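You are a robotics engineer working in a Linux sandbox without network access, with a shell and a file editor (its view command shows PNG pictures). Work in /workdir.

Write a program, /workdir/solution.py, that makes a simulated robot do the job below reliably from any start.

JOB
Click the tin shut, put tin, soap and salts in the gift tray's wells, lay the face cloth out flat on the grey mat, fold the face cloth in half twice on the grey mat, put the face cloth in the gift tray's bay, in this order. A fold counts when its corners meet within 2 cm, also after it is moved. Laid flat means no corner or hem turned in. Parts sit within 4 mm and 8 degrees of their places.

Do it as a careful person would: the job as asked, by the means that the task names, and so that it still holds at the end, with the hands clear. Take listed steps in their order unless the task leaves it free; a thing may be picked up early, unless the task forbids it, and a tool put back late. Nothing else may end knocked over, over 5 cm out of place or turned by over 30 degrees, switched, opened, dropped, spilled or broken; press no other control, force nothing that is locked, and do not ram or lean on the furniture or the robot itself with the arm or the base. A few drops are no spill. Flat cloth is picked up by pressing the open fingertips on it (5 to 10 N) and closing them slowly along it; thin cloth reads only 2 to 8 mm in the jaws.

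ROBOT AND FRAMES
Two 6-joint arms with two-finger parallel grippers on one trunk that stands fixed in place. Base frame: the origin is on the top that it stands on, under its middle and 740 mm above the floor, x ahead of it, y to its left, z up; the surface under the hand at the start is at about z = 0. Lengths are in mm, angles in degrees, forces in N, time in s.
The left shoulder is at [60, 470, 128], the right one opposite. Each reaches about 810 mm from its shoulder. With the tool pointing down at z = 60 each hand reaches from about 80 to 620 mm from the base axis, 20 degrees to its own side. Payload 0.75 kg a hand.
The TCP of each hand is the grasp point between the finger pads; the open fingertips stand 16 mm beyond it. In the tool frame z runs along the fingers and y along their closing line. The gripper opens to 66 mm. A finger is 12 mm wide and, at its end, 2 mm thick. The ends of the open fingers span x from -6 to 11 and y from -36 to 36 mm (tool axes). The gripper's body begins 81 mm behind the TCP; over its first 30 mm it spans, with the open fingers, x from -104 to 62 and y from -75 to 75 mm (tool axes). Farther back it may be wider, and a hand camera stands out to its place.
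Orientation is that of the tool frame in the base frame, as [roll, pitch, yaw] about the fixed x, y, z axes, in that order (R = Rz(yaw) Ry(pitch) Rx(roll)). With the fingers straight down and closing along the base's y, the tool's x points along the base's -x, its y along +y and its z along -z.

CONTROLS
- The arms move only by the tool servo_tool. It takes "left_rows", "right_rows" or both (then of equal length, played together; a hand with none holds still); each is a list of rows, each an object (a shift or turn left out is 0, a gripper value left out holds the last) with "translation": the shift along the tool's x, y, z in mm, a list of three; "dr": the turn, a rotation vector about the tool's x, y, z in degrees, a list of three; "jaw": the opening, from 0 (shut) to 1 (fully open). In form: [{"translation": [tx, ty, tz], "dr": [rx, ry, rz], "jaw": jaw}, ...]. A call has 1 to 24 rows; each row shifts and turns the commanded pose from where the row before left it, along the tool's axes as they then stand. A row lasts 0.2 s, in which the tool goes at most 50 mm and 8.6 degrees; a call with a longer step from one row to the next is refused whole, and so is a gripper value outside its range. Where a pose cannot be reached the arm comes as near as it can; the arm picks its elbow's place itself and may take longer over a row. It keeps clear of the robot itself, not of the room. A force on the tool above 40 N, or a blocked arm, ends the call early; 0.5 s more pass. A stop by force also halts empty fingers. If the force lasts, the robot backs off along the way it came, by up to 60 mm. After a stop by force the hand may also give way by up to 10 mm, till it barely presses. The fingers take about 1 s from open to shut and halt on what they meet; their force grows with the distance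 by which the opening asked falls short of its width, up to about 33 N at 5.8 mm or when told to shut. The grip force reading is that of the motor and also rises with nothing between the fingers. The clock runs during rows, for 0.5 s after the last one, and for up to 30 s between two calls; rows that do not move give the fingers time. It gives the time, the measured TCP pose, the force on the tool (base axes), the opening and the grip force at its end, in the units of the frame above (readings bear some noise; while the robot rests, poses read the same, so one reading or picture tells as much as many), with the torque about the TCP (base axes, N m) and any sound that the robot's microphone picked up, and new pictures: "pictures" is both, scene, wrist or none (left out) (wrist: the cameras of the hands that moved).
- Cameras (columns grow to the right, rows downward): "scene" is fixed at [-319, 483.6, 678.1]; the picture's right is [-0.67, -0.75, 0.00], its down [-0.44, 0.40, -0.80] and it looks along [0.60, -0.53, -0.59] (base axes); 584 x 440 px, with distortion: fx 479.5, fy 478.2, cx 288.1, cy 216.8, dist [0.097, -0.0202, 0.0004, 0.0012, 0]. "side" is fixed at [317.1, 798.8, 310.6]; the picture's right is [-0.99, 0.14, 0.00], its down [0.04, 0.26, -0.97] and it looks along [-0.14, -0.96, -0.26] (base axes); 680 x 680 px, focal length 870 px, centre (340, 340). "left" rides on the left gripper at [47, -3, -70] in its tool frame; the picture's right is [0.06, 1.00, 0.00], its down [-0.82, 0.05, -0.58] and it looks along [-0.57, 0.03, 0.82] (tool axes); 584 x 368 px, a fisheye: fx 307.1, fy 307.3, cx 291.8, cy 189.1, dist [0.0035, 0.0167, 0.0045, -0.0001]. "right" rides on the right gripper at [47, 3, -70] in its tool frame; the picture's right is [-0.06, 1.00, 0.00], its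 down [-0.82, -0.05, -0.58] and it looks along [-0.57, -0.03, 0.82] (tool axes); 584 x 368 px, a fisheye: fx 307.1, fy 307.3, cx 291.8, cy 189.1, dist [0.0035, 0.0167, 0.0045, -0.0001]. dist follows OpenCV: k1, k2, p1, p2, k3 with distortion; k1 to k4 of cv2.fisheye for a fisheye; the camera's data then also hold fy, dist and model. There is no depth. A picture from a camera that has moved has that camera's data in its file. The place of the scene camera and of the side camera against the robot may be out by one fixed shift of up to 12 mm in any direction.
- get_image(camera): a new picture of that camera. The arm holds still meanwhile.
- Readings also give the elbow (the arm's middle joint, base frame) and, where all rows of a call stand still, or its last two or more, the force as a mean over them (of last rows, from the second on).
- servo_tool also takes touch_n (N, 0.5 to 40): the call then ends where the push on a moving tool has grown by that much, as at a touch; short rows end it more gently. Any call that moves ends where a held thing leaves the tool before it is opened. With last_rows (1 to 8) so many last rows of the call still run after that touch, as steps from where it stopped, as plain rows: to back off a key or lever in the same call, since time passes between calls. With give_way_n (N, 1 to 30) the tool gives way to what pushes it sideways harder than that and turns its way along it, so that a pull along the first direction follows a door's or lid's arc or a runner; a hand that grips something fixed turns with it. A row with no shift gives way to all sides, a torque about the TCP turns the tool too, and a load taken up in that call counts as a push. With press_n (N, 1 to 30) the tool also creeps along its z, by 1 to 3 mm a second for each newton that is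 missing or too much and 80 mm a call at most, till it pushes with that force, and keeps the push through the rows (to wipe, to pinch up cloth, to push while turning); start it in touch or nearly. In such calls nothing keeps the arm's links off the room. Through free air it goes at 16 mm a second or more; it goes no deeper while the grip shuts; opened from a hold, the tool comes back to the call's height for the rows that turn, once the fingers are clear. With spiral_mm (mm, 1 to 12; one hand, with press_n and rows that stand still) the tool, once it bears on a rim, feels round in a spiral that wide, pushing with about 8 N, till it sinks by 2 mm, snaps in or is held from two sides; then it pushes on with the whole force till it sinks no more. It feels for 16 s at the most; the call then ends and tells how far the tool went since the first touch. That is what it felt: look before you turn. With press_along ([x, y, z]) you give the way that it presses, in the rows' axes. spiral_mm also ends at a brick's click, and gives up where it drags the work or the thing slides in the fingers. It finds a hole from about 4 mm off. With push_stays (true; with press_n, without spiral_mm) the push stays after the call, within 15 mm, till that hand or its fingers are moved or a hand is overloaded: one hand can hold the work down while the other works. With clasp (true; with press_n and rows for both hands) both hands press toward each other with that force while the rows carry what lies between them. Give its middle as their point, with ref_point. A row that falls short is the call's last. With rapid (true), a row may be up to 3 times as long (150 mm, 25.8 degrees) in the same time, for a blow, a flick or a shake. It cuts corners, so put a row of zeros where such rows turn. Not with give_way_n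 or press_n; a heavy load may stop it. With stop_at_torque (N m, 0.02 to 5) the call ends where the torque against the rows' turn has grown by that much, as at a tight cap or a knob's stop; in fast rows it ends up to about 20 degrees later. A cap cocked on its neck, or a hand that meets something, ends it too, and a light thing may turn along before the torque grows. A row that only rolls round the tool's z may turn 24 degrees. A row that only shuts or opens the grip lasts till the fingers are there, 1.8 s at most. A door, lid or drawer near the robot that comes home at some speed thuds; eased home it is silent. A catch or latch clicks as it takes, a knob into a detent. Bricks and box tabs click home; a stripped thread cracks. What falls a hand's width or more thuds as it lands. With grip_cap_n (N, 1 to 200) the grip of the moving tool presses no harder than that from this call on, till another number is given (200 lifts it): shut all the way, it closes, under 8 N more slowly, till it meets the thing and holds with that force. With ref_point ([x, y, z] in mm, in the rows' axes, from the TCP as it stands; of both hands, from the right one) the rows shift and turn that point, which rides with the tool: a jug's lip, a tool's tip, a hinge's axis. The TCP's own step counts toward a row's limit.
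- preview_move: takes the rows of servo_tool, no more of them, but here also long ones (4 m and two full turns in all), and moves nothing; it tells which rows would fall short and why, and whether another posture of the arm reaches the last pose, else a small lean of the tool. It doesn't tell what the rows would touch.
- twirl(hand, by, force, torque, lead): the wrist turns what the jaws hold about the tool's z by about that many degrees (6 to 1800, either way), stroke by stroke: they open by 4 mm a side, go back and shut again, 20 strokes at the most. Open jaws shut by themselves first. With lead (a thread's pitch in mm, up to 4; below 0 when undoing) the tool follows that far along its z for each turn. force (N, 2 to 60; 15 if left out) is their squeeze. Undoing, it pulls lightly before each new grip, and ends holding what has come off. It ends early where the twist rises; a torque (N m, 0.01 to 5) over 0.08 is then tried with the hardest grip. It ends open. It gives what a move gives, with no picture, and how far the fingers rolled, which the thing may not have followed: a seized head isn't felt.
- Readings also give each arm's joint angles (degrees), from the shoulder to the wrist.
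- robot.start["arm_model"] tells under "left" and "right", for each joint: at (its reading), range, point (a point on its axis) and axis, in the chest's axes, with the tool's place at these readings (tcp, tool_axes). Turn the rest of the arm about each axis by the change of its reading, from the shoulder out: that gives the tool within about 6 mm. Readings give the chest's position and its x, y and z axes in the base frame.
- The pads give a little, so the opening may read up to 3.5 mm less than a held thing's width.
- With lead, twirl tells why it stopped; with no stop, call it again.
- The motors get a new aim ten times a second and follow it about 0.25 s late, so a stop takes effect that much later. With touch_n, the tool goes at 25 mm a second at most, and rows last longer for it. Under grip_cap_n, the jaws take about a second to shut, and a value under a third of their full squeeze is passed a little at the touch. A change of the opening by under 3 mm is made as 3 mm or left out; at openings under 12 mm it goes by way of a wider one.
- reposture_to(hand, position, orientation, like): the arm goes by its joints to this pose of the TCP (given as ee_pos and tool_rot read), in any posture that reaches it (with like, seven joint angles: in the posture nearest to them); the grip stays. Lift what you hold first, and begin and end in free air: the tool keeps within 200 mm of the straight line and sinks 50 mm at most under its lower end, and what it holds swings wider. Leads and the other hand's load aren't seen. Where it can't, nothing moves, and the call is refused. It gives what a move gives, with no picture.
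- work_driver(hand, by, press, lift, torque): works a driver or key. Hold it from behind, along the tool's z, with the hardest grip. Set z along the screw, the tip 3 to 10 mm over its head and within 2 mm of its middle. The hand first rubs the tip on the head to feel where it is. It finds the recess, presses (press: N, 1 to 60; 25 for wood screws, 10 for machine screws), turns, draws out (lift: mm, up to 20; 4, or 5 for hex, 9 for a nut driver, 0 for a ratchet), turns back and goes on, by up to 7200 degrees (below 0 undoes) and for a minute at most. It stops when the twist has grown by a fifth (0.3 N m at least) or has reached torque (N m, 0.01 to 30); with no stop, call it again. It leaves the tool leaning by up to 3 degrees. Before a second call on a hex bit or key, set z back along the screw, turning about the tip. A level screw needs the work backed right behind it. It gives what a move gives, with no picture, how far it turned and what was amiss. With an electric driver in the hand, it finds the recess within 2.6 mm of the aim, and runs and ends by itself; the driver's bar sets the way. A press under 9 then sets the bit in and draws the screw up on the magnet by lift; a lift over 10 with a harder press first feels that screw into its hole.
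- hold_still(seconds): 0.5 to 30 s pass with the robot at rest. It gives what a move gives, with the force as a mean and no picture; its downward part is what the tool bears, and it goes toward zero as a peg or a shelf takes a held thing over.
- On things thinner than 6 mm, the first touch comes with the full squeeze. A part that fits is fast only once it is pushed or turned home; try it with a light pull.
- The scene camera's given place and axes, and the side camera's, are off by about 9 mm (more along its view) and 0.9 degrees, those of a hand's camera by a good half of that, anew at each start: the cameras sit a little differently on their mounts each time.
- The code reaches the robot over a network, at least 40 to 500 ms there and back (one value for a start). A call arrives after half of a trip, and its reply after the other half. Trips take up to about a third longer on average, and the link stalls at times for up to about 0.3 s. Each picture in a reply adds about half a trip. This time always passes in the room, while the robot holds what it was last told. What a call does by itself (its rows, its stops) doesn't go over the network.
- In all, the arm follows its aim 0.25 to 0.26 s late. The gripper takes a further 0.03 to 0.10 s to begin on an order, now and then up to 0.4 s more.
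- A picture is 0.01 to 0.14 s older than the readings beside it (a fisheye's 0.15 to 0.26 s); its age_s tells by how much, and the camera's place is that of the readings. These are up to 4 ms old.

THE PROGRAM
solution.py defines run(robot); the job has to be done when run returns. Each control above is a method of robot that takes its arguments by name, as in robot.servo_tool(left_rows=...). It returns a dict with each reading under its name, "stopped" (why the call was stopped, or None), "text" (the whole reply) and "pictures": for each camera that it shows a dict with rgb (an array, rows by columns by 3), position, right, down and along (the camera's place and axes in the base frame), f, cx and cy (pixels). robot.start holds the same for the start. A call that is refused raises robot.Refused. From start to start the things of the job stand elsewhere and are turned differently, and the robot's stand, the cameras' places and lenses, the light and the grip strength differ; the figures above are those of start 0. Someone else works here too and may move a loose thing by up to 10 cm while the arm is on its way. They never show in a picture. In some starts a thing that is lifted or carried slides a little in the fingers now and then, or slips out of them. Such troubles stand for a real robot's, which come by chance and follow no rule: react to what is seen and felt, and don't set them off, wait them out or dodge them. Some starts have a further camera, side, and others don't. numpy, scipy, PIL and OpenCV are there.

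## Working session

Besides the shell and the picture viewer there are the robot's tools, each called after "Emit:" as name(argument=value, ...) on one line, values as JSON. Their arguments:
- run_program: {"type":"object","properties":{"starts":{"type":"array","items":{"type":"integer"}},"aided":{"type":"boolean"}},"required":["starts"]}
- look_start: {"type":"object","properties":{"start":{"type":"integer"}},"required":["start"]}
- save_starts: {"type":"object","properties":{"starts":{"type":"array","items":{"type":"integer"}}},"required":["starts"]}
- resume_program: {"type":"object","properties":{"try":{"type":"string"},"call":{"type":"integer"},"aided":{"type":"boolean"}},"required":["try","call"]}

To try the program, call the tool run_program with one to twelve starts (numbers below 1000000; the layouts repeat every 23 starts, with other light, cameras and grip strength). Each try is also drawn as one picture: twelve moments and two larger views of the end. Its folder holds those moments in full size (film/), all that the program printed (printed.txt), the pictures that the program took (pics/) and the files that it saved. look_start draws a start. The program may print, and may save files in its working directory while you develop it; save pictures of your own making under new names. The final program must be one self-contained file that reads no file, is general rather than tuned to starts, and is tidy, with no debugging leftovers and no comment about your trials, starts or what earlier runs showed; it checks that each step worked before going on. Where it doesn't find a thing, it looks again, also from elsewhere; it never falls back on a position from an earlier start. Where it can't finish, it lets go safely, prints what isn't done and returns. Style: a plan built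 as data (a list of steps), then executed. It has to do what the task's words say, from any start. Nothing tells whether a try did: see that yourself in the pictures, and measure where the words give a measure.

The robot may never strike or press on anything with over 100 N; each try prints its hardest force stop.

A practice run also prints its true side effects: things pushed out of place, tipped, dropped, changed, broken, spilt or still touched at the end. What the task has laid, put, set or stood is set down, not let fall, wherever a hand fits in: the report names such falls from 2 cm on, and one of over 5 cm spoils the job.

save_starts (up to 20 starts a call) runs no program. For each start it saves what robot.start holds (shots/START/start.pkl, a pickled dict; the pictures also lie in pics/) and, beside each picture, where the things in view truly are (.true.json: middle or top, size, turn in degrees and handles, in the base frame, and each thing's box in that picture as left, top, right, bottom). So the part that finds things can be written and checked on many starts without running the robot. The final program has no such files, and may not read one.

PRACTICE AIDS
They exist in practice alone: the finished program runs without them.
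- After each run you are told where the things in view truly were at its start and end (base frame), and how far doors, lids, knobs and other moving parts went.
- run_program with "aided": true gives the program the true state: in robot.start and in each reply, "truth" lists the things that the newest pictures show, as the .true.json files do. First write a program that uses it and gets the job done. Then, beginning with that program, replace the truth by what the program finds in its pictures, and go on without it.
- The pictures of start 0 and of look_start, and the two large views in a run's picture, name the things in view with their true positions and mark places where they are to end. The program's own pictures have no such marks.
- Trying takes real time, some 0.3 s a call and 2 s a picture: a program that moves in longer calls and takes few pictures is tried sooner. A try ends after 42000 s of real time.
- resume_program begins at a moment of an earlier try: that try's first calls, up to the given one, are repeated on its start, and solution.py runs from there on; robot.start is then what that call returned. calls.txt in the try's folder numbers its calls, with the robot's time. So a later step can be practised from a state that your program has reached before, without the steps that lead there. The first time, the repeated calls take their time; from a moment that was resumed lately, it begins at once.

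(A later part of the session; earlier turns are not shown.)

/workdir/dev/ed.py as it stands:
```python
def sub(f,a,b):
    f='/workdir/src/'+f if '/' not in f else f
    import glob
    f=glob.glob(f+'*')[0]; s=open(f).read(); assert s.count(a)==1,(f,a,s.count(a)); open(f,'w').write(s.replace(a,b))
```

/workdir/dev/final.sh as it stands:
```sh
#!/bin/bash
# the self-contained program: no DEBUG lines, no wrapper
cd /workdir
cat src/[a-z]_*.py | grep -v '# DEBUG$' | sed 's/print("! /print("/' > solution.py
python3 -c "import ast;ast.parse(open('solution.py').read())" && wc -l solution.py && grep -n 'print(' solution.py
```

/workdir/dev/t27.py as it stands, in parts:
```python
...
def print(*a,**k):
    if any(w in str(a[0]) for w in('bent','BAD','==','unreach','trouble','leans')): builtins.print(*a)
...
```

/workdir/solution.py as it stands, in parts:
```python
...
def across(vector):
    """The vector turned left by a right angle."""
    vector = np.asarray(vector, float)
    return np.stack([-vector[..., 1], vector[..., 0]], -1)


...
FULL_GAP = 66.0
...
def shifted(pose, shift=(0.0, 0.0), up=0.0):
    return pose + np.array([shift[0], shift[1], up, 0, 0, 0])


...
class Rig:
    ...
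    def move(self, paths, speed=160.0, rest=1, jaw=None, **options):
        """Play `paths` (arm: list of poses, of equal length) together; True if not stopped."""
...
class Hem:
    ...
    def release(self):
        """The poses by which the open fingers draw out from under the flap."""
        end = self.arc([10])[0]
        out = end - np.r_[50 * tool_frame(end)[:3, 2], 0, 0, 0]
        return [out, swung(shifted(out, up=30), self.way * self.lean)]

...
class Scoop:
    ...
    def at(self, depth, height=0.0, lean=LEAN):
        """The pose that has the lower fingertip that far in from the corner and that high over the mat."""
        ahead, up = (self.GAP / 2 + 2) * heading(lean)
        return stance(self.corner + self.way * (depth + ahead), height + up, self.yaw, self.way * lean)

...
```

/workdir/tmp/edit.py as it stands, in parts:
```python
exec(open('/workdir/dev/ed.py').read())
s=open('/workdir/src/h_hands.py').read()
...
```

```bash
cd /workdir; dev/final.sh; cp solution.py tmp/final_140.py; cat src/h_hands.py | sed -n 230,372p
```

```text
2345 solution.py
2339:            print("could not " + steps[index].name + ":", trouble)
2343:                print("not done:", "; ".join(step.name for step in steps[index:]))
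            poses = [self.reach(arm, stance(point, point[2], arm.outward(line[0]), way * lean)) for point in line]
            self.world.travel(arm, shifted(poses[0], up=30), height=line[0, 2] + 30, jaw=0, rest=0)
            if self.rig.lower(arm, poses[0], (8, 0), rest=0):
                self.rig.go(arm, *poses[1:], speed=45)
            self.rise([arm])
            print("!  stroked", tell(self, getattr(self, "way", None)), trueC(self)[2, :2].round())  # DEBUG

    def pinch(self, grips, layers, height, force, gap):
        """Press the open fingertips down from `height` over their poses and close them slowly on all the layers."""
        down = np.mean([-tool_frame(pose)[2, :3] for pose in grips.values()], 0)
        if all(self.rig.move({arm: [shifted(pose, up=up)] for arm, pose in grips.items()}, speed=70, rest=0)
               for up in (height + 9, height)):
            for still in (7, 3, 3):
                gaps = {arm: min(arm.gap, gap) * np.r_[np.ones(still), 2 / 3, 1 / 3, 0] for arm in grips}
                if self.rig.stay(grips, still + 4, jaw=gaps, press_n=force, press_along=unit(down).tolist()):
                    break
        if not self.holds(grips, layers):
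            raise Trouble("the face cloth was not caught in all its layers")

    def scoop_up(self, scoop):
        """Feel for the mat, work the finger along it under all four layers and shut the jaws; else draw out again."""
        rig, arm, start = self.rig, scoop.arm, scoop.at(-scoop.RUN_UP)
        scoop.shutting_lean = next((lean for lean in scoop.SHUTTING_LEANS
                                    if self.fits(arm, scoop.at(scoop.DEPTH + 10, 0, lean))), scoop.LEAN)
        self.world.park(self.right)
        self.world.travel(arm, shifted(start, up=50), height=150, jaw=scoop.GAP, rest=0)
        C0 = trueC(self)  # DEBUG
        if rig.lower(arm, start, (12, 3), rest=0):
            rig.stay([arm], 5, press_n=2, press_along=(-tool_frame(start)[2, :3]).tolist())
            skim = arm.pose()[2] - start[2] - 1.5
            if rig.go(arm, *scoop.sawing(skim), speed=120) and rig.go(arm, *scoop.rearing(skim), speed=30):
                print("!  under %.1f" % skim, scoop.shutting_lean, ((arm.pose() - arm.goal)[:2] @ np.array([scoop.way, across(scoop.way)]).T).round(), ((C0[:, :2] - scoop.corner) @ np.array([scoop.way, across(scoop.way)]).T).round().T.tolist())  # DEBUG
                rig.stay([arm], 4, jaw=0)
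        k = (carry(arm.true_tool(), TIP) - trueC(self)) @ arm.true_tool()[:3, 2]; e = k + C0[:, :2] @ scoop.way - np.array([3, 2, 1, 0]) * 6 * math.radians(90 - scoop.shutting_lean)  # DEBUG
        print("!  took", arm.gap, k.round(), "LOSS", (e[:3].mean() - e).round())  # DEBUG
        if not self.holds([arm], 4):
            rig.stay([arm], 4, jaw=scoop.GAP)
            rig.go(arm, shifted(start, up=6), shifted(start, up=90), speed=40)
            raise Trouble("the face cloth was not caught in all its layers")

    def holds(self, arms, layers=1):
        return all(self.LEAST_GAP[layers] < arm.gap < 30 and arm.grip > 2 for arm in arms)

    def carry(self, paths, speed, **options):
        arrived = self.rig.move(paths, speed=speed, **options)
        if not self.holds(paths):
            raise Trouble("the face cloth slipped from the fingers")
        if not arrived:
            raise Trouble("the hand was held up on its way with the face cloth")

    def suit(self, hems, options, poses):
        """Give each hem one of the earliest options whose poses suit its arm and keep the hands apart."""
        fitting = []
        for hem in hems:
            trials = ((rank, option, poses(hem.trial(option))) for rank, option in enumerate(options))
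            suited = (trial for trial in trials if all(self.fits(hem.arm, pose) for pose in trial[2]))
            fitting.append(list(islice(suited, 6)))
        for choice in sorted(product(*fitting), key=lambda choice: sum(rank ** 2 for rank, _, _ in choice)):
            if len(hems) == 1 or min(map(room_between, choice[0][2], choice[1][2])) > 35:
                for hem, (_, option, _) in zip(hems, choice):
                    vars(hem).update(option)
                return True
        return False

    def lay_out_moves(self, hems, draw):
        """Tilt the hands as little, and lean them at the end as far, as may be; the draw, cut short if need be."""
        for draw in np.r_[np.arange(draw, 10, -12), 10]:
            if (self.suit(hems, self.STARTS, lambda hem: hem.first_poses(draw))
                    and self.suit(hems, self.ENDS, lambda hem: hem.after(draw).last_poses())):
                return draw
        raise Trouble("there is no room to fold the face cloth")

    def close_view(self, arm, height):
        """The cloth in the newest picture, from close by; what is dark beyond and between the fingertips is shadow."""
        camera = self.world.camera(arm)
        tips = camera.pixels(carry(arm.true_tool(), TIP + np.outer([-1, 1], [0, arm.gap / 2, 0])))
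        rows, columns = np.indices(camera.rgb.shape[:2])
        between = np.abs(columns - tips[:, 0].mean()) < np.ptp(tips[:, 0]) / 2 - 15
        return ClothView(camera, height, between | (rows < tips[:, 1].min() - 20))

    def sight_corner(self, hem, corner, legs):
        found = self.close_view(hem.arm, Hem.EDGE[hem.layers]).corner_near(corner, legs)
        print("!  corner", None if found is None else (found - corner).round(1))  # DEBUG
        return found

    def aim(self, hems):
        """From the top of the arc, see where the lying corners are; a cloth that has swung round lands askew."""
        seen = [self.sight_corner(hem, hem.lying, (hem.lying_along * 90, -hem.way * 70)) for hem in hems]
        if all(corner is not None for corner in seen):
            swing = (seen[0] - hems[0].lying - seen[-1] + hems[-1].lying) @ hems[0].way
            for hem in hems:
                hem.bias = hem.bias - hems[0].along * 0.36 * np.clip(swing, -14, 14)
        for hem, corner in zip(hems, seen):
            if corner is not None:
                hem.follow(corner)
        if not all(self.fits(hem.arm, pose, 8) for hem in hems for pose in hem.last_poses()):
            self.suit(hems, self.ENDS, Hem.last_poses)
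            print("!  resuit", [(h.lean, h.end_tilt) for h in hems])  # DEBUG

    def turn_over(self, hems, draw):
        """Pinch the hems, draw the cloth taut, carry them over onto the lying corners and let the flaps fall."""
        rig, arms, layers = self.rig, [hem.arm for hem in hems], hems[0].layers
        draw = self.lay_out_moves(hems, draw)
        print("!  plan", round(draw), [(h.tilt, h.lean, h.end_tilt) for h in hems], uv(self, hems[0].way, hems[0].lying))  # DEBUG
        if self.left not in arms:
            self.world.park(self.left)
        for hem in hems[::-1]:
            self.world.travel(hem.arm, hem.grip(60), jaw=Hem.GAP, rest=0)
        rig.move({hem.arm: [hem.grip(45)] for hem in hems}, speed=70, rest=2, pictures="wrist")
        for hem in hems:
            hem.corner = self.sight_corner(hem, hem.corner, (hem.along * 90, hem.way * 60))
            if hem.corner is None:
                raise Trouble("the face cloth is not where it was")
        if not all(self.fits(hem.arm, hem.grip(), 8) for hem in hems):
            self.suit(hems, self.STARTS, lambda hem: hem.first_poses(draw))
            print("!  retilt", [hem.tilt for hem in hems])  # DEBUG
        self.pinch({hem.arm: hem.grip() for hem in hems}, layers, LAYER * layers + 3, 6, Hem.GAP)
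        print("!  took", [arm.gap for arm in arms], [(hem.arm.pose() - hem.grip())[:3].round() for hem in hems], uv(self, hems[0].way, hems[0].lying))  # DEBUG
        closer = (hems[-1].grip() - hems[0].grip() - arms[-1].pose() + arms[0].pose())[:2] @ hems[0].along
        for hem in hems:
            hem.inset += closer / 2
        self.carry({hem.arm: [hem.drawn(3), hem.drawn(draw)] for hem in hems}, 70)
        for hem in hems:
            hem.taut = np.r_[hem.arm.pose()[:3], hem.arm.goal[3:]]
            hem.lying = hem.lying - hem.way * (draw + Hem.DRAG)
        print("!  taut", [hem.taut[:3].round(1) for hem in hems], uv(self, hems[0].way, hems[0].lying))  # DEBUG
        self.carry({hem.arm: hem.arc(range(1, 6)) for hem in hems}, 90, rest=2, pictures="wrist")
        self.aim(hems)
        print("!  apex", ["%.1f" % (hem.length - (hem.lying - hem.taut[:2]) @ hem.way) for hem in hems], uv(self, hems[0].way, hems[0].lying))  # DEBUG
        self.carry({hem.arm: hem.arc(range(6, 10)) for hem in hems}, 80, rest=0)
        self.carry({hem.arm: hem.arc([10]) for hem in hems}, 60)
        print("!  down", [(arm.pose() - arm.goal)[:3].round() for arm in arms], uv(self, hems[0].way, hems[0].lying))  # DEBUG
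        rig.stay(arms, 3, jaw=Hem.OPEN)
        print("!  open", uv(self, hems[0].way, hems[0].lying))  # DEBUG
        rig.move({hem.arm: hem.release() for hem in hems}, speed=70, rest=2, pictures="wrist")
        print("!  done", uv(self, hems[0].way, hems[0].lying), tell(self, hems[0].way))  # DEBUG

    def wipe(self, hem):
        poses = hem.wipe()
        self.rig.go(hem.arm, *poses[:2], speed=80, jaw=0)
        self.rig.go(hem.arm, *poses[2:4], speed=50)
        self.rig.go(hem.arm, poses[4], speed=80, rest=4, jaw=FULL_GAP, pictures="wrist")
        print("!  wiped", uv(self, hem.way, hem.lying), tell(self, hem.way))  # DEBUG
```

```bash
cd /workdir; cat src/i_folder.py; cat src/z_plan.py
```

```text
# ---------------------------------------------------------------- laying out, folding and packing the cloth

class Folder:
    """The steps with the face cloth."""

    SKEW, OVER_RIGHT, OVER_LEFT, ASIDE = 7.4, 5.5, -2.5, -3.0
    NEAR_X, LEFT_Y, HELD_AT = 150.0, -44.0, 48.0
    LAYING = ((133, 204), (133, 146), (119, 115), (80, 75), (40, 35), (14, 9), (0, 0))
    TURNING_OUT = [[(28, 112, 33), (80, 68, 34), (128, 26, 44)]]
    SMOOTHING = [[(85, 85, 27), (22, 22, 24)], [(85, 85, 25.5), (22, 22, 22.5)]]

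    def __init__(self, world, packer):
        self.world, self.packer, self.hands = world, packer, Hands(world)
        self.left, self.right = world.arms
        self.goal = self.view = None
        self.folds = 0

    # ------------------------------------------------------------ room on the mat

    def tray_edge(self):
        """How far to the right the tray reaches."""
        return carry(self.world.tray, raised(box_corners((0, 0), TRAY_SIZE), 0))[:, 1].min()

    def make_room(self):
        """Choose the cloth's place on the mat, clear of the mast's foot, and slide the tray off it if need be."""
        mat, slack = self.world.mat[:2, 3], (np.array(MAT_SIZE) - CLOTH_SIDE) / 2 - 14
        beside = self.tray_edge() - CLOTH_SIDE / 2 - 18
        self.goal = np.clip([215, beside if -186 < beside < -150 else -150], mat - slack, mat + slack)
        if norm(self.goal + [-CLOTH_SIDE / 2, CLOTH_SIDE / 2]) < 55:
            self.goal[1] = mat[1] - slack[1]
        lack = self.goal[1] - beside
        if lack > 3:
            self.packer.slide_tray(self.world.tray[:2, 3] + [0, lack + 25])

    # ------------------------------------------------------------ seeing

    def find(self, point=None, height=CLOTH_HEIGHT, scale=1.0, first=None):
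        """Look at the cloth where it is expected, else all over the table."""
        spots = [(self.right, self.goal + offset) for offset in ([80, -280], [0, 0], [220, -100], [120, -450])]
        spots += [(self.left, self.world.tray[:2, 3]), (self.left, np.array([400.0, 150.0]))]
        for arm, spot in ([] if point is None else [(first or self.right, point)]) + spots:
            self.view = self.hands.view(arm, spot, height, scale)
            if self.view is not None:
                return self.view
            scale = 1.0
        raise Trouble("the face cloth could not be found")

    def lies_flat(self):
        sheet = self.view.sheet
        print("!  sheet %.2f" % (self.view.area / CLOTH_SIDE ** 2), sheet.sides.round(), "%.1f" % sheet.misfit, self.view.whole, tell(self))  # DEBUG
        return self.view.open.mean() > 0.93 and sheet.misfit < 13 and np.abs(sheet.sides - CLOTH_SIDE).max() < 12

    def lies_as_strip(self):
        strip = self.view.sheet
        print("!  strip", strip.sides.round(), "%.1f" % strip.misfit)  # DEBUG
        return strip.misfit < 24 and 115 < strip.size[0] < 165 and 260 < strip.size[1] < 310

    def lies_as_square(self):
        square = self.view.sheet
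        print("!  square", square.sides.round(), "%.1f" % square.misfit)  # DEBUG
        return square.misfit < 28 and 110 < square.size.min() and square.size.max() < 170

    def lies_in_bay(self):
        outline = carry(inverse(self.world.tray), raised(self.view.outline, 0))
        return np.percentile(outside_box(outline, BAY_CENTRE, BAY_SIZE), 95) < 6

    def next_action(self):
        """Look at the cloth afresh and tell which action its state calls for."""
        self.find(None if self.view is None else self.view.middle, LAYER * 2 ** self.folds - 3)
        if self.folds == 2 and self.lies_in_bay():
            return self.packer.put_tray_back
        if outside_box(carry(inverse(self.world.tray), raised(self.view.middle, 0)), (0, 0), TRAY_SIZE) < 0:
            raise Trouble("the face cloth lies across the gift tray")
        if self.folds and self.lies_as_square():
            self.folds = 2
            return self.bring_out
        if self.folds and self.lies_as_strip():
            return self.fold_twice
        return self.lay_flat

    def clean_corners(self):
        corners = [corner for corner in self.view.corners() if corner.flaw < 6]
        print("   corners", [(c.point.round(), round(c.inward), round(float(c.flaw), 1)) for c in corners])  # DEBUG
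        return corners

    def left_reaches(self, corner):
        return self.hands.leaned(self.left, stance(corner.inside(24), 0, -90), most=30) is not None

    def overhang(self, sheet):
        return outside_box(carry(inverse(self.world.mat), raised(sheet.corners, 0)), (0, 0), MAT_SIZE).max()

    # ------------------------------------------------------------ laying out

    def draw_out(self):
        """Draw the heap by its best corner to the far left of the mat."""
        end = np.array([425.0, min(max(self.goal[1] + 115, -25), self.tray_edge() - 30)])
        corners = self.clean_corners()
        if corners:
            start = min(corners, key=lambda corner: corner.flaw + norm(corner.point - end) / 40).inside(22)
        else:
            start = self.view.front(unit(end - self.view.middle), 18)
        self.hands.slide({self.right: (start, end)})
        self.find(end + unit(start - end) * 150)

    def swing_round(self):
        """Draw the corner that is to lie near and left toward its place, which frees the corner next to it."""
        end = np.array([190.0, self.goal[1] + 115])
        start = min(self.clean_corners(), key=lambda corner: norm(corner.point - end)).inside(22)
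        print("!  swing", start.round(), end.round())  # DEBUG
        self.hands.slide({self.right: (start, end)})
        self.find(self.goal + [60, -20])

    def near_hem(self):
        """Two neighbouring corners, left and right, by which both hands can draw the cloth to its place."""
        pairs = [(a, b) for a, b in product(self.clean_corners(), repeat=2)
                 if 200 < norm(a.point - b.point) < 295 and 62 < bearing(a.point - b.point) < 150
                 and (self.view.middle - a.point) @ across(b.point - a.point) > 0 and self.left_reaches(a)]
        return min(pairs, default=None,
                   key=lambda pair: pair[0].flaw + pair[1].flaw + abs(bearing(pair[0].point - pair[1].point) - 90) / 3)

    def spread(self, hem):
        """Draw the hem taut and square to the mat, then toward the robot."""
        starts = [corner.inside(24) for corner in hem]
        ends = np.array([102.0, self.goal[1]]) + [[0, 133], [0, -128]]
        x = max(min(start[0] for start in starts) - 10, ends[0][0])
        self.hands.slide({arm: (start, np.array([x, end[1]]), end)
                          for arm, start, end in zip((self.left, self.right), starts, ends)})
        self.find(self.goal)

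    def free_run(self, start, way, most):
        """How far a fingertip can draw the cloth that way before it nears the tray, the robot or the table's ends."""
        for length in range(0, int(most), 5):
            point = start + way * (length + 5)
            if (point[0] > 530 and way[0] > 0 or point[0] < (110 if point[1] > -130 else 40) and way[0] < 0
                    or point[1] > self.tray_edge() - 28 and way[1] > 0 or point[1] < -490 and way[1] < 0
                    or not 175 < norm(point - self.right.base) < 660):
                return length
        return most

    def draw(self, way, length):
        start = self.view.front(way, 18)
        shift = way * self.free_run(start, way, length)
        print("!  draw", start.round(), shift.round())  # DEBUG
        self.hands.slide({self.right: (start, start + shift)})
        self.find(self.view.middle + shift)

    def move_by(self, shift):
        """Draw the flat cloth by a shift, or by as much of it as there is room for."""
        def gain(way):
            wanted = max(shift @ way, 0)
            return wanted ** 2 - (wanted - min(self.free_run(self.view.front(way, 18), way, wanted), wanted)) ** 2

        way = max((heading(bearing(shift) + more) for more in sorted(range(-60, 61, 15), key=abs)), key=gain)
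        self.draw(way, shift @ way + 8)

    def unroll(self):
        """Draw the cloth away from what is turned under, which rolls out behind it."""
        square = self.view.full_square()
        rim = np.vstack([line_edge(a, b, 10)[:, :2] for a, b in zip(square, np.roll(square, -1, 0))] + [square])
        lack = np.maximum(outside_polygon(rim, self.view.outline), 0.1)
        way = -unit(lack ** 2 @ (rim - square.mean(0)))
        length = 2 * lack.max() + 90
        short = length - self.free_run(self.view.front(way, 18), way, length)
        if short > 30:
            self.draw(-way, short)
        self.draw(way, length)

    def lay_flat(self):
        self.folds = 0
        self.find()
        for share in (0.8, 0.45, 0.45, 0.35):
            if self.view.area > share * CLOTH_SIDE ** 2:
                return self.smooth()
            self.draw_out()
        raise DeadEnd("the face cloth would not open")

    def smooth(self):
        spread, areas = False, []
        for attempt in range(8):
            areas.append(self.view.area / CLOTH_SIDE ** 2)
            if attempt >= 4 and areas[-1] < min(areas[-4] + 0.04, 0.7):
                raise DeadEnd("the face cloth would not open")
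            if self.lies_flat():
                sheet = self.view.sheet
                shift, askew = self.goal - sheet.middle, abs(bearing(sheet.ahead))
                print("!  place", shift.round(), round(askew), round(self.overhang(sheet)))  # DEBUG
                if askew < 11 and np.all(np.abs(shift) < [32, 22]) and self.overhang(sheet) < 3 * attempt + 2:
                    return
                if askew < 7:
                    self.move_by(shift)
                elif shift[0] < -45 and self.left_reaches(sheet.corner(2)):
                    self.spread((sheet.corner(2), sheet.corner(3)))
                else:
                    self.move_by(shift + [90, 0])
            elif self.near_hem() and not spread:
                self.spread(self.near_hem())
                spread = True
            elif attempt == 0 and self.clean_corners():
                self.swing_round()
            else:
                self.unroll()
        raise Trouble("the face cloth would not lie flat")

    # ------------------------------------------------------------ folding

    def fold_once(self):
        """Turn the far hem over toward the robot, askew by what the second fold will take back."""
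        sheet = self.view.sheet
        far_right, far_left, near_left, near_right = sheet.corners
        side = unit(near_left - near_right)
        way, twist = across(side), math.degrees((self.OVER_LEFT - self.OVER_RIGHT) / CLOTH_SIDE)
        draw, leftward = self.NEAR_X - min(near_left[0], near_right[0]) - Hem.DRAG, sheet.middle[1] + 146
        bias = side * (self.SKEW + 0.025 * leftward) - way * (0.06 * leftward + 0.035 * (draw - 36))
        hems = [Hem(arm, corners, lying, 25, 1, bias + way * over, twist) for arm, corners, lying, over in (
            (self.left, (far_left, far_right), (near_left, near_right), self.OVER_LEFT),
            (self.right, (far_right, far_left), (near_right, near_left), self.OVER_RIGHT))]
        self.hands.turn_over(hems, draw)
        self.folds = 1
        self.find(hems[0].lying - side * 140 - way * 70, 2 * LAYER - 3, 0.8)
        if not self.lies_as_strip():
            raise Trouble("the first fold's corners do not meet")

    def line_up(self):
        """Draw the strip to the right, where the hand that folds it has room to lean clear of the mast and the tray."""
        strip = self.view.sheet
        left_y = max(self.LEFT_Y, self.world.mat[1, 3] - MAT_SIZE[1] / 2 + 205)
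        shift = np.array([0, left_y - strip.corners[1:3, 1].mean()])
        if shift[1] < -16:
            start = self.view.front(unit(shift), 30)
            self.hands.slide({self.right: (start, start + shift)}, height=2 * LAYER + 3)
            self.find(strip.middle + shift, 2 * LAYER - 3, 0.8)
            print("!  lined", shift.round(), (self.view.middle - strip.middle).round(), tell(self))  # DEBUG
            if not self.lies_as_strip():
                raise Trouble("the first fold has come apart")

    def fold_twice(self):
        """Turn the strip's right end over onto its left end, so that the first fold comes to lie on itself."""
        self.line_up()
        strip = self.view.sheet
        far_right, far_left, near_left, near_right = strip.corners
        aside = self.ASIDE + np.clip(strip.sides[1] - strip.sides[3], -8, 8)
        hem = Hem(self.right, (near_right, far_right), (near_left, far_left), 50, 2, strip.ahead * aside,
                  length=strip.size[1])
        self.hands.turn_over([hem], min(near_left[1] + 70 - self.tray_edge(), near_right[1] + 335, 50))
        self.folds = 2
        self.hands.wipe(hem)
        self.find(hem.lying + (hem.along - hem.way) * 70, 3 * LAYER, 0.65)
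        if not self.lies_as_square():
            raise Trouble("the second fold's corners do not meet")

    def stroke_top(self, lines, lean=0):
        """Stroke the folded cloth along lines that are given from its open corner, and look at it again."""
        square, lines = self.view.sheet, np.array(lines)
        self.hands.stroke(self.right, np.dstack([square.from_open_corner(lines[..., :2]), lines[..., 2]]), lean)
        self.find(square.middle, 3 * LAYER, 0.65)
        if not self.lies_as_square():
            raise Trouble("the second fold has come apart")

    def neaten(self):
        """Turn out a corner that is rolled back, then stroke the top layer's slack toward the open corner."""
        for _ in range(3):
            if not self.view.dog_eared():
                return self.stroke_top(self.SMOOTHING)
            self.stroke_top(self.TURNING_OUT, 25)
        raise Trouble("a corner of the face cloth stays rolled back")

    # ------------------------------------------------------------ packing

    def scoop(self, farther=0.0):
        square = self.view.sheet
        way = unit(square.middle - square.corners[2])
        return Scoop(self.left, square.corners[2] + way * farther - across(way) * 3, way)

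    def lack_of_room(self, room):
        """How far the folded cloth must go along its diagonal for the left hand to scoop it up with that room."""
        for farther in range(0, 200, 10):
            if all(self.hands.fits(self.left, pose, room) for pose in self.scoop(farther).poses()):
                return farther
        raise Trouble("the folded face cloth is out of reach")

    def bring_out(self):
        """Slide the folded cloth away from the mast and the tray, till the left hand can lean beside it."""
        for _ in range(3):
            way, middle, lack = self.scoop().way, self.view.sheet.middle, self.lack_of_room(48)
            if lack:
                start, middle = middle + way * 25, middle + way * lack
                self.hands.slide({self.right: (start, start + way * (lack + 15))}, height=33)
                print("!  slid", lack, tell(self, across(self.view.sheet.ahead)))  # DEBUG
            self.packer.find_tray()
            self.find(middle, 3 * LAYER, 0.65)
            if not self.lies_as_square():
                raise Trouble("the second fold has come apart")
            if not self.lack_of_room(33):
                return
        raise Trouble("the folded face cloth would not slide")

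    def way_into_bay(self, grip, diagonal, middle):
        """A path that lays the hanging cloth along a diagonal of the bay; `middle` is from the grip."""
        tray, choices = self.world.tray, []
        for quarter in range(4):
            spin = bearing(tray[:, 0]) + 45 + 90 * quarter - bearing(diagonal)
            turned = turn([0, 0, spin])[:2, :2]
            point = carry(tray, raised(BAY_CENTRE, 0))[:2] - turned @ middle
            end = stance(point, BAY_FLOOR + 13, self.left.facing(point, grip[3] + spin), turned @ grip[4:])
            wished = [shifted(end, turned @ diagonal * run, rise) for run, rise in self.LAYING]
            path = [self.hands.leaned(self.left, pose, most=21) for pose in wished]
            if all(pose is not None for pose in path):
                choices.append((abs(end[3] - grip[3]) + 8 * norm(np.subtract(path, wished)[:, 4:]).max(), path))
        if not choices:
            raise Trouble("the bay is out of reach")
        return min(choices, key=lambda choice: choice[0])[1]

    def pack(self):
        """Take the folded cloth by its four corners, so that they stay together, and lay it in the bay."""
        hands, arm, square, scoop = self.hands, self.left, self.view.sheet, self.scoop()
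        grip = scoop.lift()[-1]
        path = self.way_into_bay(grip, scoop.way, square.middle - scoop.corner - scoop.way * self.HELD_AT)
        hands.way = across(square.ahead)  # DEBUG
        print("!  stack", scoop.corner.round(), round(bearing(scoop.way)), (trueC(self)[:, :2].mean(0) - scoop.corner).round(), tell(self, hands.way))  # DEBUG
        hands.scoop_up(scoop)
        hands.carry({arm: [hands.reach(arm, pose) for pose in scoop.lift()]}, 90)
        print("!  hang", arm.gap, tell(self), path[0].round(), path[-1].round())  # DEBUG
        self.world.travel(arm, path[0], height=212, speed=120)
        hands.carry({arm: path[1:]}, 90)
        print("!  laid", arm.gap, tell(self))  # DEBUG
        hands.rig.stay([arm], 5, jaw=FULL_GAP)
        hands.rise([arm])
        T = turn([0, 0, path[-1][3] - grip[3]])[:2, :2]  # DEBUG
        print("!  free", tell(self, T @ across(square.ahead)))  # DEBUG
        self.find(carry(self.world.tray, raised(BAY_CENTRE, 0))[:2], BAY_FLOOR + 3 * LAYER, 0.65, arm)
        print("!  bay", tell(self, T @ across(square.ahead)), (carry(inverse(self.world.tray), raised(self.view.middle, 0))[:2] - BAY_CENTRE).round())  # DEBUG
        if not self.lies_in_bay():
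            raise Trouble("the face cloth does not lie in the bay")

    def inspect(self):
        if not self.lies_as_square():
            self.find(self.view.middle, BAY_FLOOR + 3 * LAYER, 0.8, self.left)
            if not self.lies_as_square():
                raise Trouble("the face cloth's corners have come apart")


# ---------------------------------------------------------------- the plan

Step = namedtuple("Step", "name action mend", defaults=[None])
MOST_MENDS = 4
UNREADABLE = (ValueError, ArithmeticError, IndexError, cv2.error)  # raised by a picture with too little in it


def plan(world):
    """The steps in their order. After a trouble, a step's `mend` tells which action to go on from."""
    packer = Packer(world)
    folder = Folder(world, packer)
    return [
        Step("find the gift tray and the grey mat", world.survey),
        Step("click the tin shut", packer.shut_tin),
        Step("put the tin in its well", partial(packer.fill_well, SHUT_TIN)),
        Step("put the soap in its well", partial(packer.fill_well, SOAP)),
        Step("put the salts in their well", partial(packer.fill_well, SALTS)),
        Step("make room on the mat", folder.make_room),
        Step("lay the face cloth out flat", folder.lay_flat, folder.next_action),
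        Step("fold the face cloth in half", folder.fold_once, folder.next_action),
        Step("fold the face cloth in half again", folder.fold_twice, folder.next_action),
        Step("smooth the folded face cloth", folder.neaten, folder.next_action),
        Step("bring the face cloth into the left hand's reach", folder.bring_out, folder.next_action),
        Step("put the face cloth in the bay", folder.pack, folder.next_action),
        Step("have the gift tray where it stood", packer.put_tray_back),
        Step("have the face cloth still folded", folder.inspect),
    ]


def clear_hands(world):
    """Set down whatever is held, let go, and take both hands up and away."""
    rig = world.rig
    for arm in world.arms:
        if arm.gap > 2 and arm.grip > 2:
            rig.go(arm, shifted(arm.goal, up=min(8 - arm.goal[2], 0)), touch_n=12)
            rig.stay([arm], 3, jaw=min(arm.gap + 30, FULL_GAP))
        if arm.goal[2] < 90:
            rig.go(arm, world.within_reach(arm, shifted(arm.goal, up=95 - arm.goal[2])), speed=100)
    for arm in world.arms[::-1]:
        world.travel(arm, world.rest_pose(arm))


def run(robot):
    world = World(Rig(robot))
    steps = plan(world)
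    index, mends, troubled = 0, 0, False
    while index < len(steps):
        try:
            if troubled:
                index = [step.action for step in steps].index(steps[index].mend())
            steps[index].action()
            index, troubled = index + 1, False
        except (Trouble, robot.Refused, *UNREADABLE) as trouble:
            print("! could not " + steps[index].name + ":", trouble)
            clear_hands(world)
            mends, troubled = mends + 1, True
            if steps[index].mend is None or mends > MOST_MENDS or isinstance(trouble, DeadEnd):
                print("! not done:", "; ".join(step.name for step in steps[index:]))
                return
    clear_hands(world)
```

```bash
cd /workdir; sed -n 1,230p src/h_hands.py
```

```text
# ---------------------------------------------------------------- cloth moves

class Hem:
    """One hand's part in a fold. It takes the hem `inset` from a corner, one finger beyond the hem, and turns it
    over till that corner lies `bias` off the lying one. Both come with their neighbours along their hems."""

    DEPTH, GAP, DRAG, RISE, LEAN, OPEN = 46.0, 60.0, 25.0, 85.0, 45, 40.0
    FLAP, EDGE, SKIM = {1: (0.2, 53.0), 2: (0.15, 38.5)}, {1: 3.0, 2: 15.0}, 3.0

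    def __init__(self, arm, corners, lying, inset, layers, bias=(0.0, 0.0), twist=0.0, length=CLOTH_SIDE):
        self.arm, self.inset, self.layers, self.bias, self.length = arm, inset, layers, bias, length
        self.corner, self.along = corners[0], unit(corners[1] - corners[0])
        self.lying, self.lying_along = lying[0], unit(lying[1] - lying[0])
        self.side = np.sign(across(self.along) @ (self.lying - self.corner))
        self.way = across(self.along) * self.side
        self.twist = twist + wrap(bearing(self.lying_along) - bearing(self.along))
        self.tilt = self.end_tilt = self.lean = 0.0
        self.taut = None

    def upright(self):
        point = self.corner + self.along * self.inset + self.way * (self.DEPTH - self.GAP / 2)
        yaw = bearing(self.along if self.layers == 1 else -self.along)
        return stance(point, 0, self.arm.facing(point, yaw), self.along * self.tilt)

    def grip(self, height=0.0):
        """The pose for the pinch, leaning so that one finger meets the cloth as the other meets the mat."""
        back = -self.along * height * math.tan(math.radians(self.tilt))
        return swung(shifted(self.upright(), back, height), self.way * (2 + 2.5 * self.layers))

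    def drawn(self, draw):
        return shifted(self.upright(), -self.way * draw, LAYER * self.layers + 6)

    def follow(self, corner):
        """Take the lying corner where it is seen. A strip that one hand draws has swung about that hand."""
        if self.layers > 1:
            swing = (self.lying - corner) @ self.along / ((corner - self.taut[:2]) @ self.way)
            self.twist += self.side * math.degrees(swing)
        self.lying = corner

    def end(self):
        """Where to let go. The flap in the jaws grows with what the taut cloth lacks of its length."""
        flap = np.polyval(self.FLAP[self.layers], self.length - (self.lying - self.taut[:2]) @ self.way)
        along = heading(bearing(self.along) + self.twist)
        point = self.lying + self.bias + along * self.inset - across(along) * self.side * flap
        height = LAYER * (self.layers + 1) + self.OPEN / 2 * math.sin(math.radians(self.lean))
        return stance(point, height, self.taut[3] + self.twist, along * self.end_tilt)

    def arc(self, tenths):
        """Poses along the way over. At the top the fingers keep out of the camera's line to the lying corner;
        then they come to lean so that the flap falls forward."""
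        end, aside = self.end(), -self.along * (4 + self.end_tilt / 2) * (self.layers > 1)
        return [swung(self.taut + (end - self.taut) * (1 - math.cos(angle)) / 2
                      + np.r_[0, 0, self.RISE, 0, aside] * math.sin(angle),
                      -self.way * self.lean * np.clip(angle - math.pi / 2, 0, 1))
                for angle in np.multiply(tenths, math.pi / 10)]

    def release(self):
        """The poses by which the open fingers draw out from under the flap."""
        end = self.arc([10])[0]
        out = end - np.r_[50 * tool_frame(end)[:3, 2], 0, 0, 0]
        return [out, swung(shifted(out, up=30), self.way * self.lean)]

    def wipe(self):
        """The poses by which shut fingertips sweep over the flap, just above it, to push out what stands in a ridge."""
        along, end = heading(bearing(self.along) + self.twist), self.end()
        point = self.lying + self.bias + along * 25
        return [np.r_[point - across(along) * self.side * back, 2 * LAYER * self.layers + up, end[3:]]
                for back, up in ((85, 35), (85, self.SKIM + 5), (80, self.SKIM), (10, self.SKIM), (10, 40))]

    def trial(self, changes):
        other = copy.copy(self)
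        vars(other).update(changes)
        return other

    def first_poses(self, draw):
        return [shifted(self.drawn(draw), up=35), self.drawn(draw), self.grip(), self.grip(60)]

    def last_poses(self):
        return self.release() + self.arc((10, 9, 8, 6, 4, 2)) + self.wipe()[::3] * (self.layers > 1)

    def after(self, draw):
        """The hem as it should be after that draw."""
        return self.trial({"taut": self.drawn(draw), "lying": self.lying - self.way * (draw + self.DRAG)})


class Scoop:
    """A hand that leans low, works one finger under the folded cloth's open corner along `way`, and lifts it."""

    LEAN, SHUTTING_LEANS, CARRYING_LEAN, GAP = 55.0, (35, 40, 45, 50), 13.0, 50.0
    RUN_UP, DEPTH, SWAY = 15.0, 38.0, 11.0
    LIFTING = ((3, 60, 0.85), (0, 110, 0.55), (-20, 165, 0.25), (-60, 212, 0.0))

    def __init__(self, arm, corner, way):
        self.arm, self.corner, self.way = arm, corner, way
        self.yaw = arm.facing(corner, bearing(way) - 90)
        self.shutting_lean = self.LEAN

    def at(self, depth, height=0.0, lean=LEAN):
        """The pose that has the lower fingertip that far in from the corner and that high over the mat."""
        ahead, up = (self.GAP / 2 + 2) * heading(lean)
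        return stance(self.corner + self.way * (depth + ahead), height + up, self.yaw, self.way * lean)

    def sawing(self, height):
        """The poses by which the finger goes in, swaying, so that it does not drag the lowest layer along."""
        return [shifted(self.at(depth, height), across(self.way) * self.SWAY * (-1) ** index)
                for index, depth in enumerate(np.arange(-2, self.DEPTH, 1.5))] + [self.at(self.DEPTH, height)]

    def rearing(self, height):
        """The poses by which the finger bends the corner up. Held nearly as they will be let go, the layers do not
        shear when they are laid down."""
        return [self.at(self.DEPTH, height + (self.LEAN - lean) / 5, lean)
                for lean in np.linspace(self.LEAN, self.shutting_lean, 5)[1:]]

    def lift(self):
        """The poses by which the hand comes upright as the cloth leaves the mat."""
        return [stance(self.at(self.DEPTH + ahead, 0, self.shutting_lean), height, self.yaw,
                       self.way * np.interp(share, [0, 1], [self.CARRYING_LEAN, self.shutting_lean]))
                for ahead, height, share in self.LIFTING]

    def poses(self):
        return [self.at(-self.RUN_UP), self.at(-self.RUN_UP, 50), self.at(self.DEPTH + 10)]


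class Hands:
    """The ways of looking at, sliding, pinching and laying cloth."""

    VIEWS = ((470, 150, -20), (520, -150, -20), (520, 90, -20), (540, -90, -20), (540, 0, -20))
    LEAST_GAP = {1: 2.5, 2: 5.2, 4: 7.5}  # by the number of layers in the jaws
    STARTS = [{"tilt": tilt} for tilt in sorted(range(-36, 37, 4), key=abs)]
    ENDS = [{"lean": lean, "end_tilt": tilt}
            for lean in range(Hem.LEAN, -1, -5) for tilt in sorted(range(-24, 25, 4), key=abs)]

    def __init__(self, world):
        self.world, self.rig = world, world.rig
        self.left, self.right = world.arms

    def glance(self, arm, point, distance, twist, tilt, height):
        """The cloth in two pictures from one pose, the fingers open and shut, each filling in the other."""
        self.world.park(self.left if arm is self.right else self.right)
        camera = self.world.look(arm, point, distance, twist, tilt, 25)
        if camera is None:
            return None
        self.rig.stay([arm], 6, jaw=0, pictures="wrist")
        shut = self.world.camera(arm)
        darker = cv2.GaussianBlur(brightness(camera.rgb) - brightness(shut.rgb), (0, 0), 1.5) > 30
        hidden = ndimage.binary_dilation(ndimage.binary_opening(darker, iterations=2), iterations=4)
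        shut.rgb = np.where(hidden[..., None], camera.rgb, shut.rgb)
        return ClothView(shut, height)

    def view(self, arm, point, height=CLOTH_HEIGHT, scale=1.0):
        """The most complete view that can be had of the cloth near a point; None if it does not show."""
        best = None
        for distance, twist, tilt in self.VIEWS:
            view = self.glance(arm, point, distance * scale, twist, tilt, height)
            if view is None or view.area < 3000:
                if best is None and view is not None:
                    return None
                continue
            print("   view", view.middle, "area %.2f" % (view.area / CLOTH_SIDE ** 2), "open %.2f" % view.open.mean())  # DEBUG
            best = view if best is None or view.open.mean() > best.open.mean() else best
            if view.whole:
                break
            point = view.middle
        return best

    def fits(self, arm, pose, room=20):
        return self.world.headroom(pose) > 0.3 * room and self.world.can_stand(arm, pose, room)

    def leaned(self, arm, pose, axis=None, most=45):
        """The pose with the least added lean that suits the arm, along `axis` if given; None if there is none."""
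        ways = [heading(arm.outward(pose) + more) for more in (0, 45, -45, 90, -90, 135, -135, 180)]
        for lean in range(0, most + 1, 3):
            for way in (ways if axis is None else [axis, -axis])[:None if lean else 1]:
                candidate = pose + np.r_[0, 0, 0, 0, way * lean]
                if self.fits(arm, candidate):
                    return candidate
        return None

    def reach(self, arm, pose, axis=None):
        found = self.leaned(arm, pose, axis)
        if found is None:
            print("! unreachable", arm.side, pose)  # DEBUG
            raise Trouble("the face cloth is out of the " + arm.side + " hand's reach")
        return found

    def come_down(self, poses, gap, height):
        """Bring the fingertips from above to `height` over their poses."""
        if len(poses) == 1:
            self.world.park(self.left if self.right in poses else self.right)
        return all(self.world.travel(arm, self.reach(arm, shifted(pose, up=60)), jaw=gap, rest=0)
                   for arm, pose in sorted(poses.items(), key=lambda item: item[0] is self.left)) and all(
            self.rig.move({arm: [shifted(pose, up=up)] for arm, pose in poses.items()}, speed=70, rest=0)
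            for up in (height + 8, height))

    def rise(self, arms):
        paths = {}
        for arm in arms:
            above = shifted(arm.goal, up=50)
            suited = self.leaned(arm, above) if self.fits(arm, arm.goal) else None
            paths[arm] = [above if suited is None else suited]
        self.rig.move(paths, speed=120, rest=0)

    def slide(self, strokes, force=4.0, height=9):
        """Press shut fingertips on the cloth and draw it along; `strokes` gives each arm's line of points."""
        for apart in (8, 16, 24, 32):
            paths = {}
            for arm, points in strokes.items():
                side = 1 if arm is self.right else -1
                poses = [stance(point, 0, 90 * side, (-6, apart * side)) if len(strokes) > 1
                         else stance(point, 0, arm.outward(np.mean(points, 0))) for point in points]
                paths[arm] = np.array([self.reach(arm, pose) for pose in poses])
            if len(paths) == 1 or min(room_between(*poses) for poses in zip(*paths.values())) > 15:
                break
        else:
            raise Trouble("the hands have no room side by side")
        if self.come_down({arm: path[0] for arm, path in paths.items()}, 0, height):
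            run = np.r_[0, np.cumsum(np.max([norm(np.diff(path[:, :2], axis=0)) for path in paths.values()], 0) + 1)]
            marks = np.r_[np.linspace(0, run[-1], int(np.clip(run[-1] / 18, 3, 16)) + 1)[1:], run[-1]]
            self.rig.play({arm: [None] * 7 + [shifted(np.array([np.interp(mark, run, values) for values in path.T]),
                                                      up=height) for mark in marks]
                           for arm, path in paths.items()}, press_n=force)
        self.rise(strokes)

    def stroke(self, arm, lines, lean=0):
        """Pass shut fingertips along each line of points in space, without pressing."""
        for line in lines:
            way = unit(line[-1, :2] - line[0, :2])
            poses = [self.reach(arm, stance(point, point[2], arm.outward(line[0]), way * lean)) for point in line]
```

```bash
cd /workdir; python3 - <<'E'
exec(open('/workdir/dev/ed.py').read())
sub('h_', 'RUN_UP, DEPTH, SWAY = 15.0, 38.0, 11.0', 'RUN_UP, DEPTH, SWAY = 13.0, 38.0, 11.0')
sub('h_', '''        return [shifted(self.at(depth, height), across(self.way) * self.SWAY * (-1) ** index)
                for index, depth in enumerate(np.arange(-2, self.DEPTH, 1.5))] + [self.at(self.DEPTH, height)]''',
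'''        depths = np.r_[np.arange(2 - self.RUN_UP, -2, 3), np.arange(-2, self.DEPTH, 1.5)]
        return [shifted(self.at(depth, height), across(self.way) * self.SWAY * (-1) ** index)
                for index, depth in enumerate(depths)] + [self.at(self.DEPTH, height)]''')
sub('h_', '''rig.move({hem.arm: hem.release() for hem in hems}, speed=70, rest=2, pictures="wrist")''', '''rig.move({hem.arm: hem.release() for hem in hems}, speed=70, rest=2)''')
sub('h_', '''rest=4, jaw=FULL_GAP, pictures="wrist")
        print("!  wiped"''', '''rest=4, jaw=FULL_GAP)
        print("!  wiped"''')
E
dev/final.sh; cp solution.py tmp/final_141.py; awk 'length>120' solution.py | wc -l; python3 -m pyflakes solution.py 2>/dev/null | head; grep -n -i 'debug\|truth\|trueC\|tell(' solution.py | head
```

```text
2346 solution.py
2340:            print("could not " + steps[index].name + ":", trouble)
2344:                print("not done:", "; ".join(step.name for step in steps[index:]))
0
```

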